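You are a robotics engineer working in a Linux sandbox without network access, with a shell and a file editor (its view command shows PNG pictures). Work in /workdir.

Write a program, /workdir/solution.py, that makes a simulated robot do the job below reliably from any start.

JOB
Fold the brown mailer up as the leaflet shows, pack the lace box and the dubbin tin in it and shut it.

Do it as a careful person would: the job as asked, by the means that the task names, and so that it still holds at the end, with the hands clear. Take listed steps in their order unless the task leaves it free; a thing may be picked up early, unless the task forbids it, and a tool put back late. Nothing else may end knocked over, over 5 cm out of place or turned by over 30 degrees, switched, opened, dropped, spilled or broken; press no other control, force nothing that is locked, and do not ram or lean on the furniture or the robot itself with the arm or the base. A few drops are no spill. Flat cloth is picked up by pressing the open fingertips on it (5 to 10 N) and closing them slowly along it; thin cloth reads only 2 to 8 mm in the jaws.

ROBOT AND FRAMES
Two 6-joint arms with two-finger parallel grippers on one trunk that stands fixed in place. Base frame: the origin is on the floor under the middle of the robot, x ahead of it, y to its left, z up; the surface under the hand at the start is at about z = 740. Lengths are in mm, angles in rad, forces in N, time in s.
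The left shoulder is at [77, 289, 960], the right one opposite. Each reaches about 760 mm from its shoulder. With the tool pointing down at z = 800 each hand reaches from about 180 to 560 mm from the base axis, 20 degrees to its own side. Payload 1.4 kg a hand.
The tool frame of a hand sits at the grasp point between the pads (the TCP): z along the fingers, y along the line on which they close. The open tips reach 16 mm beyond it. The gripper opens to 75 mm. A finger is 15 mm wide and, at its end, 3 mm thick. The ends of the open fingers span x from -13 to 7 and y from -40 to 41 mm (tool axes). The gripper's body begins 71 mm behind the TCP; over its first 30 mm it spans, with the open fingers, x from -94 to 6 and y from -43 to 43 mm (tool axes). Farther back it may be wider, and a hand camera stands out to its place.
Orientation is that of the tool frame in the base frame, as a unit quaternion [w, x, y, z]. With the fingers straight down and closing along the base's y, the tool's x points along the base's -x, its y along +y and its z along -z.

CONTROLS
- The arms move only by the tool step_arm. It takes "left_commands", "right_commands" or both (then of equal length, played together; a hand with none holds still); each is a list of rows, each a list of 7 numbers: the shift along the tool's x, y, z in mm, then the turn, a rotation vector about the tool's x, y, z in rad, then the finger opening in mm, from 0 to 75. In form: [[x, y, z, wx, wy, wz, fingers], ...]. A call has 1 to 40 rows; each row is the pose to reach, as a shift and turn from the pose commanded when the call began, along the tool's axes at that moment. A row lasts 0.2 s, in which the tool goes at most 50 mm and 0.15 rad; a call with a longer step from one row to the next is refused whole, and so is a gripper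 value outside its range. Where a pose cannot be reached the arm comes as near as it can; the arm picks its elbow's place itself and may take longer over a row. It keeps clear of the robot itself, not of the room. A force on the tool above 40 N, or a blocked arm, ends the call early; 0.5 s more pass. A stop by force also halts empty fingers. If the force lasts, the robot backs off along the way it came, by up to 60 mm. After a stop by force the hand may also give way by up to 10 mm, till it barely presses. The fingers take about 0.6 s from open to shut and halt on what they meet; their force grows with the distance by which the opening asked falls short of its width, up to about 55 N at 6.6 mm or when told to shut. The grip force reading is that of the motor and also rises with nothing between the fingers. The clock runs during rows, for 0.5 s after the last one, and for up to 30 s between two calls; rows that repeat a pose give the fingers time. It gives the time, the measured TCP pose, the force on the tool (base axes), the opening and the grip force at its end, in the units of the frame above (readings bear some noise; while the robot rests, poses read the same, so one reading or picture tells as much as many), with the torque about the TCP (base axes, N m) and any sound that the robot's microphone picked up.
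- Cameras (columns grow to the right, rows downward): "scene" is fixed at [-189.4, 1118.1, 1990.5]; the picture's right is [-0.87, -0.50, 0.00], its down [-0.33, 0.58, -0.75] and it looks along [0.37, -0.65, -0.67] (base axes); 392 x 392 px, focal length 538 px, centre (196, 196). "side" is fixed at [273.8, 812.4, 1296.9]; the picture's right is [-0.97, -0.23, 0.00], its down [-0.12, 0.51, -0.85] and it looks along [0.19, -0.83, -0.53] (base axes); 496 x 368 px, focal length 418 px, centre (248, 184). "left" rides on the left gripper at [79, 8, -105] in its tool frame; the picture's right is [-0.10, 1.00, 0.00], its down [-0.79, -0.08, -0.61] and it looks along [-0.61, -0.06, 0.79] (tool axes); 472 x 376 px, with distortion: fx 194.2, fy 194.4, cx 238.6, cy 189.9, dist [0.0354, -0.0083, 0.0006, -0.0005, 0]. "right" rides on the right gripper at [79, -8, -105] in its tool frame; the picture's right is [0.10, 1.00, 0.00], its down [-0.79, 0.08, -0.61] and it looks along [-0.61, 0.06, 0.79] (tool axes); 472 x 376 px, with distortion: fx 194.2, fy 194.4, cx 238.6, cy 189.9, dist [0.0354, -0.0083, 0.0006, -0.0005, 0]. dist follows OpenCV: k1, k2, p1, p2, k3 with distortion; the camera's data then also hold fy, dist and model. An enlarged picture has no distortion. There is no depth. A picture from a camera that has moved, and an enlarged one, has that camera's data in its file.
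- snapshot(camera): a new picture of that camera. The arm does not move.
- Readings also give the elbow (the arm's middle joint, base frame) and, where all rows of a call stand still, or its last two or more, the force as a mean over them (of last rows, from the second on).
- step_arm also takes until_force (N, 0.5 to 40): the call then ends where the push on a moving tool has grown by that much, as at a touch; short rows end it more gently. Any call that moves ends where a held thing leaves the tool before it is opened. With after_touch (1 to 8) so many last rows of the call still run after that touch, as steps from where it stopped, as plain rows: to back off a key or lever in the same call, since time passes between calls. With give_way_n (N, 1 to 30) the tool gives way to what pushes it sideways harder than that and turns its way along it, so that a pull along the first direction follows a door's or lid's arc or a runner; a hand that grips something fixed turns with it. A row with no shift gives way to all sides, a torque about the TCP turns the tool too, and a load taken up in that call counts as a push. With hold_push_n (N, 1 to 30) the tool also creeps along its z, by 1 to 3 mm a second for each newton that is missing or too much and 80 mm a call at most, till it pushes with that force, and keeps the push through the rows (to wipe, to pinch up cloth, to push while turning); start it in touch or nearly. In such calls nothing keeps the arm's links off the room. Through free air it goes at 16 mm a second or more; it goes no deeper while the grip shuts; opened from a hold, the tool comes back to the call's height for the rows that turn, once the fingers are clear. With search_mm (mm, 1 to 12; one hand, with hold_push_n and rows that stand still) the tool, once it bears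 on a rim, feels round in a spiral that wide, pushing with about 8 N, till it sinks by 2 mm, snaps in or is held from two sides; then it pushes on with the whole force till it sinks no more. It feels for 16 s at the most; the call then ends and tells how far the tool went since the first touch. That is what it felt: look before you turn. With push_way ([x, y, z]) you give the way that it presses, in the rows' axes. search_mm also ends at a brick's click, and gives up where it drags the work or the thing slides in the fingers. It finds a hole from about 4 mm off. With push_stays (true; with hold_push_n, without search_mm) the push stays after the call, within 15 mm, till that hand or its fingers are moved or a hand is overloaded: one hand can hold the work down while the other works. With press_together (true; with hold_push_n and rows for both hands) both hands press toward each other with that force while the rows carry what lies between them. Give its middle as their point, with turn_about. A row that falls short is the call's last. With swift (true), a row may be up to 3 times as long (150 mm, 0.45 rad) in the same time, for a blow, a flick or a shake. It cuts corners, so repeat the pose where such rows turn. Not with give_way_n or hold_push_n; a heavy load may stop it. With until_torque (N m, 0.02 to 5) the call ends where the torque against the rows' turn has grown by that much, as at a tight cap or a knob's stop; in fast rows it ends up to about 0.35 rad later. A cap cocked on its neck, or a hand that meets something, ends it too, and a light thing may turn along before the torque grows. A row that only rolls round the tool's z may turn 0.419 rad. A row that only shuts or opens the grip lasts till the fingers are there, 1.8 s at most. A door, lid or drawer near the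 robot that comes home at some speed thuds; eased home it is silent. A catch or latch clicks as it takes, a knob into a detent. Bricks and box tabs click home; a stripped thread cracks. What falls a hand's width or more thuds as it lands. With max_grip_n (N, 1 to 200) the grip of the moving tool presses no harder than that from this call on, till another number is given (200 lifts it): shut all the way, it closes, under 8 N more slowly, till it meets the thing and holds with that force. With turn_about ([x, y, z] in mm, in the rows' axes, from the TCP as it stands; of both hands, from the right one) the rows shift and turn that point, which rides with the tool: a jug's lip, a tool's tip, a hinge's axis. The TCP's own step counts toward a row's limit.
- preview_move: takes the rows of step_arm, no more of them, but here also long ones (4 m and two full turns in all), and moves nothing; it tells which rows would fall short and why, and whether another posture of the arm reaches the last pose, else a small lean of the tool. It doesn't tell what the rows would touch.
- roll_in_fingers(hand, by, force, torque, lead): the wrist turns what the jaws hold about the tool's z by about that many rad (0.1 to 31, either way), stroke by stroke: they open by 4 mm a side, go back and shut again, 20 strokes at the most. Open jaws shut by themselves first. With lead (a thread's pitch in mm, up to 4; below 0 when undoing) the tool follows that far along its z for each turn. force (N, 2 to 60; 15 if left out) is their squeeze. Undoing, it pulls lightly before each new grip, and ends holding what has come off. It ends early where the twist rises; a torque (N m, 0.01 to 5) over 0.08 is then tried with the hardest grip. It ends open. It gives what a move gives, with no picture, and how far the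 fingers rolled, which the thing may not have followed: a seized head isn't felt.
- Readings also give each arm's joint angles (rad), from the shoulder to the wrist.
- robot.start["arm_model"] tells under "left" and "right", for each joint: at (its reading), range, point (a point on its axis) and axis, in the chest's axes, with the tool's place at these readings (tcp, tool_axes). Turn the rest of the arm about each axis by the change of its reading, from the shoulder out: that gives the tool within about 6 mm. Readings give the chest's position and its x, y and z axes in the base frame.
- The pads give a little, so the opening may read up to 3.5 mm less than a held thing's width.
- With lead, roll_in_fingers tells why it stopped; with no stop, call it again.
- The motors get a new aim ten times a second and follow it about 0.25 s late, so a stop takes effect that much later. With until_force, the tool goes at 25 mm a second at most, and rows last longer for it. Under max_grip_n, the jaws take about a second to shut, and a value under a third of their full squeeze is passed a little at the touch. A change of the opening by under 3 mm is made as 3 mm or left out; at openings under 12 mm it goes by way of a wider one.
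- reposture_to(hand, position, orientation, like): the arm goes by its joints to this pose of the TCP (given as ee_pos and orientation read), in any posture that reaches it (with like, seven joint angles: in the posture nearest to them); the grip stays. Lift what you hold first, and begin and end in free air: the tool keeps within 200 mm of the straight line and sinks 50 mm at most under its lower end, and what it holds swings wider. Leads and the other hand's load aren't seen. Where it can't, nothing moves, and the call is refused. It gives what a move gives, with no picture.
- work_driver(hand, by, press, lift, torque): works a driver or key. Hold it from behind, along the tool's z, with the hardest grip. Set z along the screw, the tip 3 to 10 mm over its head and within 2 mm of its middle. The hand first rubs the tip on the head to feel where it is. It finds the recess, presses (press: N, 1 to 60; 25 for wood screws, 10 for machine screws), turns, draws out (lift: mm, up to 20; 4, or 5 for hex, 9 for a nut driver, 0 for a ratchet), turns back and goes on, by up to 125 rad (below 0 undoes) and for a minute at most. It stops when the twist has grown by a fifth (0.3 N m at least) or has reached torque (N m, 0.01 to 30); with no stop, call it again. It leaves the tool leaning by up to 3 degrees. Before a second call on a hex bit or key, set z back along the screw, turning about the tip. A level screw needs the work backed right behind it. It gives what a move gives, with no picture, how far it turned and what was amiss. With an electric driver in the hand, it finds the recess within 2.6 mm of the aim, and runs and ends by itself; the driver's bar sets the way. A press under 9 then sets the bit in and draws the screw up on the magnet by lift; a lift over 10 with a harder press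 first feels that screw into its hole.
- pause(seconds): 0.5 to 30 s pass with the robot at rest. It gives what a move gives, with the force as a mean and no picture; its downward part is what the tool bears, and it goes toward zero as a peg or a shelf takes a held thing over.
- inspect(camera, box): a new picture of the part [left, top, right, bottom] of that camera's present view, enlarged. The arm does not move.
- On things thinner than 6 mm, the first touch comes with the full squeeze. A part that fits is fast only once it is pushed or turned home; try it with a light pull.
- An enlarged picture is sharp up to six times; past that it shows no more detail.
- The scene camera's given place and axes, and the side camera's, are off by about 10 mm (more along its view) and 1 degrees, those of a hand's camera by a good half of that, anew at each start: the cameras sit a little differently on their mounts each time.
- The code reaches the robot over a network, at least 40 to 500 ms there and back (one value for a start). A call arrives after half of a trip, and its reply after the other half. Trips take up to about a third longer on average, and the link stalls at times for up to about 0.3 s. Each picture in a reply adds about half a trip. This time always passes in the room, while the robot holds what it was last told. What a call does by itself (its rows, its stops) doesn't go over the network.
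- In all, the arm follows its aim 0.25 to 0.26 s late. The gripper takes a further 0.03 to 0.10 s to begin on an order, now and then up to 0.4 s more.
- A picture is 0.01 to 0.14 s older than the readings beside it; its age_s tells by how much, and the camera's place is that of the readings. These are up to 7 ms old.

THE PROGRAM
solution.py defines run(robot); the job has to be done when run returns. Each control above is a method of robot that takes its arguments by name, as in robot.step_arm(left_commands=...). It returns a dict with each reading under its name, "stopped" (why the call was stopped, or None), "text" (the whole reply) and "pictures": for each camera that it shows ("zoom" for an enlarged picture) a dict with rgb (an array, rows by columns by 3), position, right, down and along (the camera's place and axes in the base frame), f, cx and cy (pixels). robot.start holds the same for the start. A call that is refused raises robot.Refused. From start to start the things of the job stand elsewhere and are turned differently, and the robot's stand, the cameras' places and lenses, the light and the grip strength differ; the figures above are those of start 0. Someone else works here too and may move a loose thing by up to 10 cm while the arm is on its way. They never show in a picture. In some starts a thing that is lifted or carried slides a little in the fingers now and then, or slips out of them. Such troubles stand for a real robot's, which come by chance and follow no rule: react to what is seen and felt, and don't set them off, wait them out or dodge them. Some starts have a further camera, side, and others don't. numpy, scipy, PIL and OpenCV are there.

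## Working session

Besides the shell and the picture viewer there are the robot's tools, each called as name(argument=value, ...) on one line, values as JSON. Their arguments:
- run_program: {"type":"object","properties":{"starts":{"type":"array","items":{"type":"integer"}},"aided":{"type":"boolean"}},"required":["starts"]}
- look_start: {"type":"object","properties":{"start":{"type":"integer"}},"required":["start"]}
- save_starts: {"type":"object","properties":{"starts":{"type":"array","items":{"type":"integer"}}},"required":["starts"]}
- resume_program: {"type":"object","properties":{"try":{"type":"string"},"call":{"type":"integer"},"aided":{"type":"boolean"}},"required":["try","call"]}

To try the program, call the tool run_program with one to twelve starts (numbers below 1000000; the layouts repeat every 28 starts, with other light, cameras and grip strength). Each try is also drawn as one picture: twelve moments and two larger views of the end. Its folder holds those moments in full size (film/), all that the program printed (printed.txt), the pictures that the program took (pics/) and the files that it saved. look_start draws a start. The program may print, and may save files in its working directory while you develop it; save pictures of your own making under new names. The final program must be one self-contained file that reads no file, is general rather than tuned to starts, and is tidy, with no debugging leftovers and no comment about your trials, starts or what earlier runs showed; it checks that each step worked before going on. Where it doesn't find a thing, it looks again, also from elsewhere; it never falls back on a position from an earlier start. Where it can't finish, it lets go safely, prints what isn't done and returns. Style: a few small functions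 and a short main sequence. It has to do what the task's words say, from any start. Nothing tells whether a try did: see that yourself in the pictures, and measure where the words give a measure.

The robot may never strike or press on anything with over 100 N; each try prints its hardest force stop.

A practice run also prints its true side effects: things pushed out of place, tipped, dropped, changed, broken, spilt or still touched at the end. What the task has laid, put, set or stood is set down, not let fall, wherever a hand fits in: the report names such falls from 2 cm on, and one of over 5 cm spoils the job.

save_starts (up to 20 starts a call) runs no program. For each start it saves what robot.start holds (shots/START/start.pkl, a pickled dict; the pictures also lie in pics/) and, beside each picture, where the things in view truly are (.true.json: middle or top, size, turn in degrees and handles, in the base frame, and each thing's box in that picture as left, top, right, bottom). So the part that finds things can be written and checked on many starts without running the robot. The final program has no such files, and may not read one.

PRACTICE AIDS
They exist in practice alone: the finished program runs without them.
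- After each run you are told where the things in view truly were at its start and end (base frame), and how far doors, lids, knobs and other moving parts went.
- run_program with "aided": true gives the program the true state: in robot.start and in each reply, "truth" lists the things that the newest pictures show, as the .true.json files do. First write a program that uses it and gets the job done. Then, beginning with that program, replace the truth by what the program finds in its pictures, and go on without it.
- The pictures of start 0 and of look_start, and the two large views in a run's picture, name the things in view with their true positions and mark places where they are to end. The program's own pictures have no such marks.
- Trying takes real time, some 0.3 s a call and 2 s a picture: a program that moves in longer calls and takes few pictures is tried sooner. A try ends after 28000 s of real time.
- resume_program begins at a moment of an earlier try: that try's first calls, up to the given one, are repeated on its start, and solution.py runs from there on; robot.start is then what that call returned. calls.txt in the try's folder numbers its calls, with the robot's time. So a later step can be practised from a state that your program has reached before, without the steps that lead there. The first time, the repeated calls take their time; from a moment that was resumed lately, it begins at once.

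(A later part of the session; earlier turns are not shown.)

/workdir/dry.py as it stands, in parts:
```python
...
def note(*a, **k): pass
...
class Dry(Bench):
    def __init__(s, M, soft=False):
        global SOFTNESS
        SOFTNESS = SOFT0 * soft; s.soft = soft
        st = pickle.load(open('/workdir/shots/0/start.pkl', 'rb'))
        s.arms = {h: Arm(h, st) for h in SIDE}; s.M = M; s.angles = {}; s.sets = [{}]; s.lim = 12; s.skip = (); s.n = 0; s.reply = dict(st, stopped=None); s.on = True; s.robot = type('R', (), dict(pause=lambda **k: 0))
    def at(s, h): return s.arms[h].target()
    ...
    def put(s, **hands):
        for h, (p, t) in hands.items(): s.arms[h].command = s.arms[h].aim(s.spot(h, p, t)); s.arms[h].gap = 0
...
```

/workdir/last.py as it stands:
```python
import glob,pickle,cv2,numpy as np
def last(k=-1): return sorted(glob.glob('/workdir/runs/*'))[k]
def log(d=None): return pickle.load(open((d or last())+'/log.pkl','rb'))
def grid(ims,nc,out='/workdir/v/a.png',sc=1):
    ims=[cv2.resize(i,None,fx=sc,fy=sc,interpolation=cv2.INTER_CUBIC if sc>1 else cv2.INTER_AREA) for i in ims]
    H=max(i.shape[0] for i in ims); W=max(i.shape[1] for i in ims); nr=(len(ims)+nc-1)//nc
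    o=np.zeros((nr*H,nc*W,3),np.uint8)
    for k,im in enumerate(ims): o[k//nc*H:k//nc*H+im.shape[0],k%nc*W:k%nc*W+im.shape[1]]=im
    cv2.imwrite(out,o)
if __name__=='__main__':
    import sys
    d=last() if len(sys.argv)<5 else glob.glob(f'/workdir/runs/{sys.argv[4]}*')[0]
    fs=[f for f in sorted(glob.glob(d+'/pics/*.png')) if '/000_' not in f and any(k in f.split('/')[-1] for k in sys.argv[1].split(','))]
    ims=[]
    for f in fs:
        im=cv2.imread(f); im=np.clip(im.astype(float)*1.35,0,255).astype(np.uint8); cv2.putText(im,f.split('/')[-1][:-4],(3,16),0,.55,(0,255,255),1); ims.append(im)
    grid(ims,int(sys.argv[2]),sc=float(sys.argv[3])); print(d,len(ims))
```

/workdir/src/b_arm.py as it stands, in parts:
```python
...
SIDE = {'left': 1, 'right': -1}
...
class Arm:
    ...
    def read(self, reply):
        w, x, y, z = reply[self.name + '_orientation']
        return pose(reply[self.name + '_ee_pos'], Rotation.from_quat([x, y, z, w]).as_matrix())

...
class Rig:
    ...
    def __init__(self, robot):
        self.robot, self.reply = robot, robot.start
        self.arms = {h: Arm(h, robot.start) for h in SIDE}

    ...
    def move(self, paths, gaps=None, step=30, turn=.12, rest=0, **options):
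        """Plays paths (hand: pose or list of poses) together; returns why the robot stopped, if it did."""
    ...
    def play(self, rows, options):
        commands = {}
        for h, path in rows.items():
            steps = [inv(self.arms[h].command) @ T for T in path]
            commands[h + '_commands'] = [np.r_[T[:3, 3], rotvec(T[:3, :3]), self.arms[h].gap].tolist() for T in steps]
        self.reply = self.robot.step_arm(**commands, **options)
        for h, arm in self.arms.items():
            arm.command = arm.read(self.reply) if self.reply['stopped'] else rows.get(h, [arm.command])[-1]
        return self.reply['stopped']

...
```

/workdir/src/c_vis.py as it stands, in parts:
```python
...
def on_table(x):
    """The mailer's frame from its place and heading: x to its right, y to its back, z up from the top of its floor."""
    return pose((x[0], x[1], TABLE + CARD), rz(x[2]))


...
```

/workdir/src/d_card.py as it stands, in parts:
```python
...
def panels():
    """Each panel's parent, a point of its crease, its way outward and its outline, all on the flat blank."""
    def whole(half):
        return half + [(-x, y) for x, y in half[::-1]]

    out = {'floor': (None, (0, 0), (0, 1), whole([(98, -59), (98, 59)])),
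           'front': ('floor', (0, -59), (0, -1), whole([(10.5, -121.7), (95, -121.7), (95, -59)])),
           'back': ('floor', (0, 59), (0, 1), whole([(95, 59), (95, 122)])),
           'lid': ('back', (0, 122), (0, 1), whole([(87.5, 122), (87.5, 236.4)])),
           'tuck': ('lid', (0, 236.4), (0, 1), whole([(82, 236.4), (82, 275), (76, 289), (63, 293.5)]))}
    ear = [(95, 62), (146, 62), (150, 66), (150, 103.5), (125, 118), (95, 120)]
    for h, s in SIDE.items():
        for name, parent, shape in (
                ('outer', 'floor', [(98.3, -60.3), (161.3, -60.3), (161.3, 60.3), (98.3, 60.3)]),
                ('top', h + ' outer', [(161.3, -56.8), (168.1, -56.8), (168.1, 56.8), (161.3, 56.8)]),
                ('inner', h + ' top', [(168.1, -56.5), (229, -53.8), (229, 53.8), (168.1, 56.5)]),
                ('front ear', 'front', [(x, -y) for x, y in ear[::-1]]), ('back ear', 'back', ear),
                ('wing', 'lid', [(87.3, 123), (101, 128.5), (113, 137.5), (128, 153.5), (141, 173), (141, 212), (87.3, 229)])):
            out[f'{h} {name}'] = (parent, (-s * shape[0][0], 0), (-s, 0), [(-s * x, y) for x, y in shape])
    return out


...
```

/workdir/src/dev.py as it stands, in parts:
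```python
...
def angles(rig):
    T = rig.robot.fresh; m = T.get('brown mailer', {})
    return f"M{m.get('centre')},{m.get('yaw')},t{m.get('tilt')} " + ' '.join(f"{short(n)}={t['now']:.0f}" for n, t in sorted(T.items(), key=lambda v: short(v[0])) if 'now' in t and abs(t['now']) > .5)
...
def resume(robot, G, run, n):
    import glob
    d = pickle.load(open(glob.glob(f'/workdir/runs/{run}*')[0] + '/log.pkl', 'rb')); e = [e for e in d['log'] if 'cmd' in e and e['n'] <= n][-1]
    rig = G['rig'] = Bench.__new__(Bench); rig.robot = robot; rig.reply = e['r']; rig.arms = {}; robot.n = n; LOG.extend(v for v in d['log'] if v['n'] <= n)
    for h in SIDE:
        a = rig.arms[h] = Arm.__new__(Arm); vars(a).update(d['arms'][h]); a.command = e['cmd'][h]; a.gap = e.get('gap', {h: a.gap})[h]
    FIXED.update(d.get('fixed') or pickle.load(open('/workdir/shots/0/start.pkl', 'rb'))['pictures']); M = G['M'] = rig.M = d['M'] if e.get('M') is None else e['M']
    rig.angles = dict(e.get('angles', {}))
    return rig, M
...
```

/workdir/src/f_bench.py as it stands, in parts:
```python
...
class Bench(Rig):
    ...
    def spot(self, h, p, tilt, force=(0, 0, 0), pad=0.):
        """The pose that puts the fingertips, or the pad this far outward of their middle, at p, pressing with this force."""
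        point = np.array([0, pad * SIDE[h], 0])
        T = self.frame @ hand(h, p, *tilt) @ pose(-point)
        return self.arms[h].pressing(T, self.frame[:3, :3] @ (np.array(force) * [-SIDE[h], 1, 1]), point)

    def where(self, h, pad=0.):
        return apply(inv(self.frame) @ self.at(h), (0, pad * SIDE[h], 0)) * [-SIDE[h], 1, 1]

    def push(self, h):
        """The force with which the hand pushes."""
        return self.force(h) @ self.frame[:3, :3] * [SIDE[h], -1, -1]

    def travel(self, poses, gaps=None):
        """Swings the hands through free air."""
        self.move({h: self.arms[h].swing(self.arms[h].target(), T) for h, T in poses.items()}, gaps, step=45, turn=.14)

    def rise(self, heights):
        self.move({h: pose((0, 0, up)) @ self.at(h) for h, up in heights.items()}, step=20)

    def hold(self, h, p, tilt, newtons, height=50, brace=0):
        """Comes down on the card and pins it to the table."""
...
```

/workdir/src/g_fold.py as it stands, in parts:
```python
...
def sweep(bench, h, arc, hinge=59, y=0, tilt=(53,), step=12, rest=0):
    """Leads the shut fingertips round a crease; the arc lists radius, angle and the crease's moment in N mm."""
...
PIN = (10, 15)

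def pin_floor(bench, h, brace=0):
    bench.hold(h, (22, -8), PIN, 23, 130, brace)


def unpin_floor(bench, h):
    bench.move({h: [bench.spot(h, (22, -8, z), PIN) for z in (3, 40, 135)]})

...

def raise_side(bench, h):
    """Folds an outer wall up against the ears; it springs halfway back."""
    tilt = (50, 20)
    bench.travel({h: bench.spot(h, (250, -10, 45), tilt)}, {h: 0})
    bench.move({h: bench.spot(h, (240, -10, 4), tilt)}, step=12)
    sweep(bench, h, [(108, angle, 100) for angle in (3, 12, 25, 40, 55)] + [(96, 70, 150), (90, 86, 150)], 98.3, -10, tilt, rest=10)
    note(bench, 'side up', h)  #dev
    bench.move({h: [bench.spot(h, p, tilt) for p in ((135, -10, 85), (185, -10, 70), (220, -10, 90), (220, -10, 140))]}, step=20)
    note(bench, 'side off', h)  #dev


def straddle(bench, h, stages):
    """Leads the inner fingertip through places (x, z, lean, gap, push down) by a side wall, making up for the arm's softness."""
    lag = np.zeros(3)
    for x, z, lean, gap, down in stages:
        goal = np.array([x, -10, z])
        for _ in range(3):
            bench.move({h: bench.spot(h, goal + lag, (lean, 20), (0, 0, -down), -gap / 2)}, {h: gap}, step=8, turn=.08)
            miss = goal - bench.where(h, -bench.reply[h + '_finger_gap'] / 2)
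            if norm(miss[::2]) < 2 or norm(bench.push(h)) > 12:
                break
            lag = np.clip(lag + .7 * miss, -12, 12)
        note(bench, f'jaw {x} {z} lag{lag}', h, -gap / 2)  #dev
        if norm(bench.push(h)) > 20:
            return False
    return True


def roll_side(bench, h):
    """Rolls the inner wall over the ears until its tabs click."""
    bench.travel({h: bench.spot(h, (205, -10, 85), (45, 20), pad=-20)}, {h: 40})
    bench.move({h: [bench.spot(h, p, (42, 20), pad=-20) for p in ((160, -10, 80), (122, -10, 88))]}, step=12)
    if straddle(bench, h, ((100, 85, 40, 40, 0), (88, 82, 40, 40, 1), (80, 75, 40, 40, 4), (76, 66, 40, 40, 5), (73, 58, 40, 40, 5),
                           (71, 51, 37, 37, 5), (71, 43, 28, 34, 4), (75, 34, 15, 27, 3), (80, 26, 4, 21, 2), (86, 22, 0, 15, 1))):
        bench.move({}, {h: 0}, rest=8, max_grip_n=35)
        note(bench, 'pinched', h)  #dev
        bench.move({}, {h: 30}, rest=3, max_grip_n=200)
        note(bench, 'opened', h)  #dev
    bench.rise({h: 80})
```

```bash
cd /workdir
python3 -c "
from last import *
d=log()
for e in d['log']:
    if e['n']==283: print({k:v for k,v in e['r'].items() if k!='truth'})
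"
python3 - <<'EOF'
s=open('/workdir/src/g_fold.py').read()
a=s.index('def raise_side'); b=s.index('def straddle')
s=s[:a]+s[b:]
a=s.index('def roll_side')
s=s[:a]+'''def roll_side(bench, h):
    """Folds the outer wall up against the ears, rolls the inner wall over them with the open jaws and pinches it upright."""
    tilt = (50, 20)
    bench.travel({h: bench.spot(h, (250, -10, 45), tilt)}, {h: 0})
    bench.move({h: bench.spot(h, (240, -10, 4), tilt)}, step=12)
    sweep(bench, h, [(108, angle, 100) for angle in (3, 12, 25, 40, 55)] + [(98, 68, 100)], 98.3, -10, tilt)
    bench.move({h: bench.spot(h, (126, -10, 88), (44, 20), pad=-20)}, {h: 40}, step=12)
    note(bench, 'side up', h, -20)  #dev
    if straddle(bench, h, ((100, 85, 40, 40, 0), (88, 82, 40, 40, 1), (80, 75, 40, 40, 4), (76, 66, 40, 40, 5), (73, 58, 40, 40, 4),
                           (71, 51, 37, 37, 4), (71, 43, 28, 34, 4), (73, 34, 15, 30, 3), (72, 26, 6, 33, 1), (70, 19, 0, 36, 0))):
        bench.move({h: [bench.spot(h, (95, -10, z), (0, 20)) for z in (19, 22)]}, {h: 0}, step=3, rest=6)
        note(bench, 'pinched', h)  #dev
        bench.move({}, {h: 30}, rest=3)
    bench.rise({h: 70})


def press_home(bench, h):
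    """Presses on the rolled wall's top until both its tabs have clicked into the floor."""
    tilt, clicks = (50, 12), bench.clicks
    bench.move({h: bench.spot(h, (76, 0, 82), tilt)}, {h: 0})
    for n in range(0, 40, 4):
        done = bench.clicks >= clicks + 2
        bench.move({h: bench.spot(h, (76, 0, 61), tilt, (n / 4, 0, -n - 3 * done))}, step=3, rest=1)
        note(bench, f'press {n}', h)  #dev
        if done or -bench.push(h)[2] > 29:
            break
    bench.move({h: [bench.spot(h, p, tilt) for p in ((76, 0, 64), (76, 0, 80), (150, 0, 120))]}, step=12)


def lid_point(lid, along, depth, x=0.):
    """The place that lies so far along the lid from its hinge and so far in front of it; lid is its angle from upright."""
    s, c = np.sin(np.radians(lid)), np.cos(np.radians(lid))
    return np.array([x, 59 - along * s - depth * c, 61.5 + along * c - depth * s])


def wing_point(lid, wing, r=40., along=66., under=5.):
    s, c = np.sin(np.radians(wing)), np.cos(np.radians(wing))
    return lid_point(lid, along, r * s - under * c, 87.3 + r * c + under * s)


def tuck_point(lid, tuck, r, x, under=5.):
    s, c = np.sin(np.radians(tuck)), np.cos(np.radians(tuck))
    return lid_point(lid, 114.4 + r * c + under * s, r * s - under * c, x)


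PROPPED = -12


def crease_wing(bench, h):
    """Folds a wing of the lid past square, while the lid leans on the hand that pins the floor."""
    tilt = (55, 5)
    bench.travel({h: bench.spot(h, (200, 135, 135), tilt)}, {h: 0})
    bench.move({h: [bench.spot(h, p, tilt) for p in ((128, 135, 118), wing_point(-30, 0))]}, step=14)
    for wing in (0, 30, 60, 85, 105):
        bench.move({h: bench.spot(h, wing_point(PROPPED, wing), tilt)}, step=10, rest=8 * (wing > 100))
        note(bench, f'wing {wing}', h)  #dev
    bench.move({h: [bench.spot(h, p, tilt) for p in (wing_point(PROPPED, 70), (150, 30, 150), (200, 20, 170))]}, step=14)
    note(bench, 'wing off', h)  #dev


def crease_tuck(bench, h):
    """Folds the tuck square, while the lid leans on the hand that pins the floor."""
    tilt = (55, 5)
    bench.travel({h: bench.spot(h, (200, 100, 230), tilt)}, {h: 0})
    bench.move({h: [bench.spot(h, p, tilt) for p in ((150, 160, 225), (50, 160, 200), tuck_point(-30, 5, 40, 50))]}, step=16)
    for tuck in (10, 35, 60, 80, 100):
        bench.move({h: bench.spot(h, tuck_point(PROPPED, tuck, 40, 50), tilt)}, step=10, rest=8 * (tuck > 90))
        note(bench, f'tuck {tuck}', h)  #dev
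    bench.move({h: [bench.spot(h, p, tilt) for p in (tuck_point(PROPPED, 55, 45, 50), (90, 50, 240), (200, 0, 220))]}, step=14)
    note(bench, 'tuck off', h)  #dev
'''
s=s.replace('''def pin_floor(bench, h, brace=0):
    bench.hold(h, (22, -8), PIN, 23, 130, brace)


def unpin_floor(bench, h):
    bench.move({h: [bench.spot(h, (22, -8, z), PIN) for z in (3, 40, 135)]})''','''def pin_floor(bench, h, y=-8, brace=0):
    """Pins the floor; the hand's body also keeps the lid from coming forward."""
    bench.hold(h, (22, y), PIN, 23, 130, brace)


def unpin_floor(bench, h):
    x, y, _ = bench.where(h)
    bench.move({h: [bench.spot(h, p, PIN) for p in ((x, y, 3), (x, -15, 40), (x, -30, 135), (200, -30, 150))]})''')
open('/workdir/src/g_fold.py','w').write(s)
s=open('/workdir/src/b_arm.py').read()
s=s.replace("""        self.robot, self.reply = robot, robot.start
""","""        self.robot, self.reply, self.clicks = robot, robot.start, 0
""").replace("""        self.reply = self.robot.step_arm(**commands, **options)
""","""        self.reply = self.robot.step_arm(**commands, **options)
        self.clicks += str(self.reply.get('heard')).count('click')
""")
open('/workdir/src/b_arm.py','w').write(s)
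s=open('/workdir/src/dev.py').read()
s=s.replace("rig.angles = dict(e.get('angles', {}))","rig.angles = dict(e.get('angles', {})); rig.clicks = 0")
open('/workdir/src/dev.py','w').write(s)
EOF
sed -i "s/s.n = 0; s.reply/s.n = s.clicks = 0; s.reply/" dry.py
cat > t.py <<'EOF'
exec(open('/workdir/dry.py').read())
def seen(b,hands,doubt,near): b.angles.update({k:12 for k in doubt})
BOX = dict(back=89, front=90, **{f'{h} {e}':90 for h in SIDE for e in ('front ear','back ear','outer','top','inner')})
for soft,x,y in ((0,385,0),(1,385,0),(0,405,10)):
    b = Dry(on_table([x,y,-90]),soft); b.put(left=((200, -30, 130), (15,)), right=((200, -30, 130), (15,)))
    b.sets = [dict(BOX, lid=-27, tuck=12)]; b.lim=8; b.skip=('ear',)
    pin_floor(b,R,0); press_home(b,L); crease_wing(b,L); unpin_floor(b,R); b.sets[0]['left wing']=55; pin_floor(b,L,0); crease_wing(b,R); b.sets[0]['right wing']=55; crease_tuck(b,R); b.sets[0].update(tuck=55,lid=-18); unpin_floor(b,L)
    print()
EOF
python3 t.py 2>&1 | grep -v arc | grep -v "^press_home:... n1 m.... lfinger-left"
```

```text
{'stopped': None, 'time': 457.6, 'left_ee_pos': [364.8, 0.9, 761.4], 'left_orientation': [0.124, -0.028, 0.986, -0.104], 'left_contact_force': [0.4, 3.5, 22.9], 'left_mean force': [-0.43, 4.02, 22.2], 'left_wrist_torque': [0.07, 0.07, 0.02], 'left_finger_gap': 0.0, 'left_grip_force': 38.1, 'left_joint angles': [0.71, 0.689, 0.0, 1.831, 0.297, 1.583, 0.764], 'left_elbow': [203.2, 177.0, 1163.8], 'right_ee_pos': [382.1, -105.3, 806.3], 'right_orientation': [0.08, 0.051, 0.903, 0.419], 'right_contact_force': [0.7, 0.5, 7.9], 'right_mean force': [0.5, -0.02, 7.68], 'right_wrist_torque': [-0.03, 0.0, 0.0], 'right_finger_gap': 0.0, 'right_grip_force': 41.9, 'right_joint angles': [0.187, 0.546, 0.0, 2.199, -0.073, 0.794, 0.494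], 'right_elbow': [214.9, -271.0, 1186.0], "right joints allow a turn about the tool's z of": [1.571, -2.618], 'chest position': [-0.4, 0.2, 960.1], 'chest axes': [[1.0, 0.0, 0.0003], [0.0, 1.0, -0.0001], [-0.0003, 0.0001, 1.0]], 'heard': 'click, click'}
pin_floor:91 n3 m1.20 rfinger-lid=5@2s0
pin_floor:91 n1 m1.22 rfinger-lid=5@0s0
pin_floor:91 n1 m1.22 rfinger-lid=5@0s0
pin_floor:91 n1 m1.22 rfinger-lid=5@0s0
pin_floor:91 n1 m1.22 rfinger-lid=5@0s0
pin_floor:91 n1 m1.22 rfinger-lid=5@0s0
pin_floor:91 n1 m1.22 rfinger-lid=5@0s0
pin_floor:91 n1 m1.22 rfinger-lid=5@0s0
pin_floor:91 n1 m1.22 rfinger-lid=5@0s0
pin_floor:91 n1 m1.22 rfinger-lid=5@0s0
pin_floor:91 n1 m1.22 rfinger-lid=5@0s0
press_home:168 n8 m0.79 lfinger-left inner=3@6s0 lfinger-left top=3@6s0 lfinger-left outer=7@6s0
press_home:168 n2 m0.79 lfinger-left inner=3@0s0 lfinger-left top=3@0s0 lfinger-left outer=7@0s0
press_home:168 n2 m0.79 lfinger-left inner=3@0s0 lfinger-left top=3@0s0 lfinger-left outer=7@0s0
press_home:168 n2 m0.79 lfinger-left inner=3@0s0 lfinger-left top=3@0s0 lfinger-left outer=7@0s0
press_home:168 n2 m0.79 lfinger-left inner=3@0s0 lfinger-left top=3@0s0 lfinger-left outer=7@0s0
press_home:168 n2 m0.79 lfinger-left inner=3@0s0 lfinger-left top=3@0s0 lfinger-left outer=7@0s0
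press_home:168 n2 m0.79 lfinger-left inner=3@0s0 lfinger-left top=3@0s0 lfinger-left outer=7@0s0
press_home:168 n2 m0.79 lfinger-left inner=3@0s0 lfinger-left top=3@0s0 lfinger-left outer=7@0s0
press_home:168 n2 m0.79 lfinger-left inner=3@0s0 lfinger-left top=3@0s0 lfinger-left outer=7@0s0
press_home:168 n2 m0.79 lfinger-left inner=3@0s0 lfinger-left top=3@0s0 lfinger-left outer=7@0s0
press_home:172 n11 m0.69 lfinger-left inner=6@0s0 lfinger-left top=6@0s0
crease_wing:198 n9 m0.44 lfinger-left wing=-1@8s0
crease_wing:200 n3 m0.59 lfinger-left wing=-1@0s0
crease_wing:200 n3 m0.59 lfinger-left wing=7@0s0
unpin_floor:96 n13 m0.80 rfinger-lid=5@0s0
pin_floor:91 n3 m1.20 lfinger-lid=5@2s0
pin_floor:91 n1 m1.22 lfinger-lid=5@0s0
pin_floor:91 n1 m1.22 lfinger-lid=5@0s0
pin_floor:91 n1 m1.22 lfinger-lid=5@0s0
pin_floor:91 n1 m1.22 lfinger-lid=5@0s0
pin_floor:91 n1 m1.22 lfinger-lid=5@0s0
pin_floor:91 n1 m1.22 lfinger-lid=5@0s0
pin_floor:91 n1 m1.22 lfinger-lid=5@0s0
pin_floor:91 n1 m1.22 lfinger-lid=5@0s0
pin_floor:91 n1 m1.22 lfinger-lid=5@0s0
pin_floor:91 n1 m1.22 lfinger-lid=5@0s0
crease_wing:198 n9 m0.44 rfinger-right wing=-1@8s0
crease_wing:200 n3 m0.59 rfinger-right wing=-1@0s0
crease_wing:200 n3 m0.59 rfinger-right wing=7@0s0
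Traceback (most recent call last):
  File "/workdir/t.py", line 7, in <module>
    pin_floor(b,R,0); press_home(b,L); crease_wing(b,L); unpin_floor(b,R); b.sets[0]['left wing']=55; pin_floor(b,L,0); crease_wing(b,R); b.sets[0]['right wing']=55; crease_tuck(b,R); b.sets[0].update(tuck=55,lid=-18); unpin_floor(b,L)
                                                                                                                                                                      ~~~~~~~~~~~^^^^^
  File "/workdir/src/g_fold.py", line 210, in crease_tuck
    bench.move({h: [bench.spot(h, p, tilt) for p in ((150, 160, 225), (50, 160, 200), tuck_point(-30, 5, 40, 50))]}, step=16)
    ~~~~~~~~~~^^^^^^^^^^^^^^^^^^^^^^^^^^^^^^^^^^^^^^^^^^^^^^^^^^^^^^^^^^^^^^^^^^^^^^^^^^^^^^^^^^^^^^^^^^^^^^^^^^^^^^^^^^^^^^^
  File "/workdir/src/b_arm.py", line 147, in move
    rows[h] = [arm.aim(T) for T in path] or [arm.command]
               ~~~~~~~^^^
  File "/workdir/src/b_arm.py", line 95, in aim
    raise Failed(f'the {self.name} hand cannot reach {np.round(T[:3, 3])} {np.round(q, 2)}')
Failed: the right hand cannot reach [ 544. -150.  968.] [-0.   1.2  0.2  1.6  0.6  0.1]
```

```bash
cd /workdir; ls src; wc -l src/*.py
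```

```text
a_geom.py
b_arm.py
c_vis.py
d_card.py
dev.py
e_see.py
f_bench.py
g_fold.py
x1.py
x10.py
x10b.py
x11.py
x12.py
x13.py
x14.py
x2.py
x3.py
x4.py
x5.py
x6.py
x7.py
x8.py
x9.py
x9b.py
   66 src/a_geom.py
  178 src/b_arm.py
  154 src/c_vis.py
   37 src/d_card.py
  104 src/dev.py
   92 src/e_see.py
  167 src/f_bench.py
  215 src/g_fold.py
   25 src/x1.py
   31 src/x10.py
    6 src/x10b.py
   22 src/x11.py
   15 src/x12.py
    3 src/x13.py
    8 src/x14.py
   19 src/x2.py
   20 src/x3.py
   32 src/x4.py
   16 src/x5.py
   15 src/x6.py
   20 src/x7.py
   15 src/x8.py
   17 src/x9.py
   10 src/x9b.py
 1287 total
```

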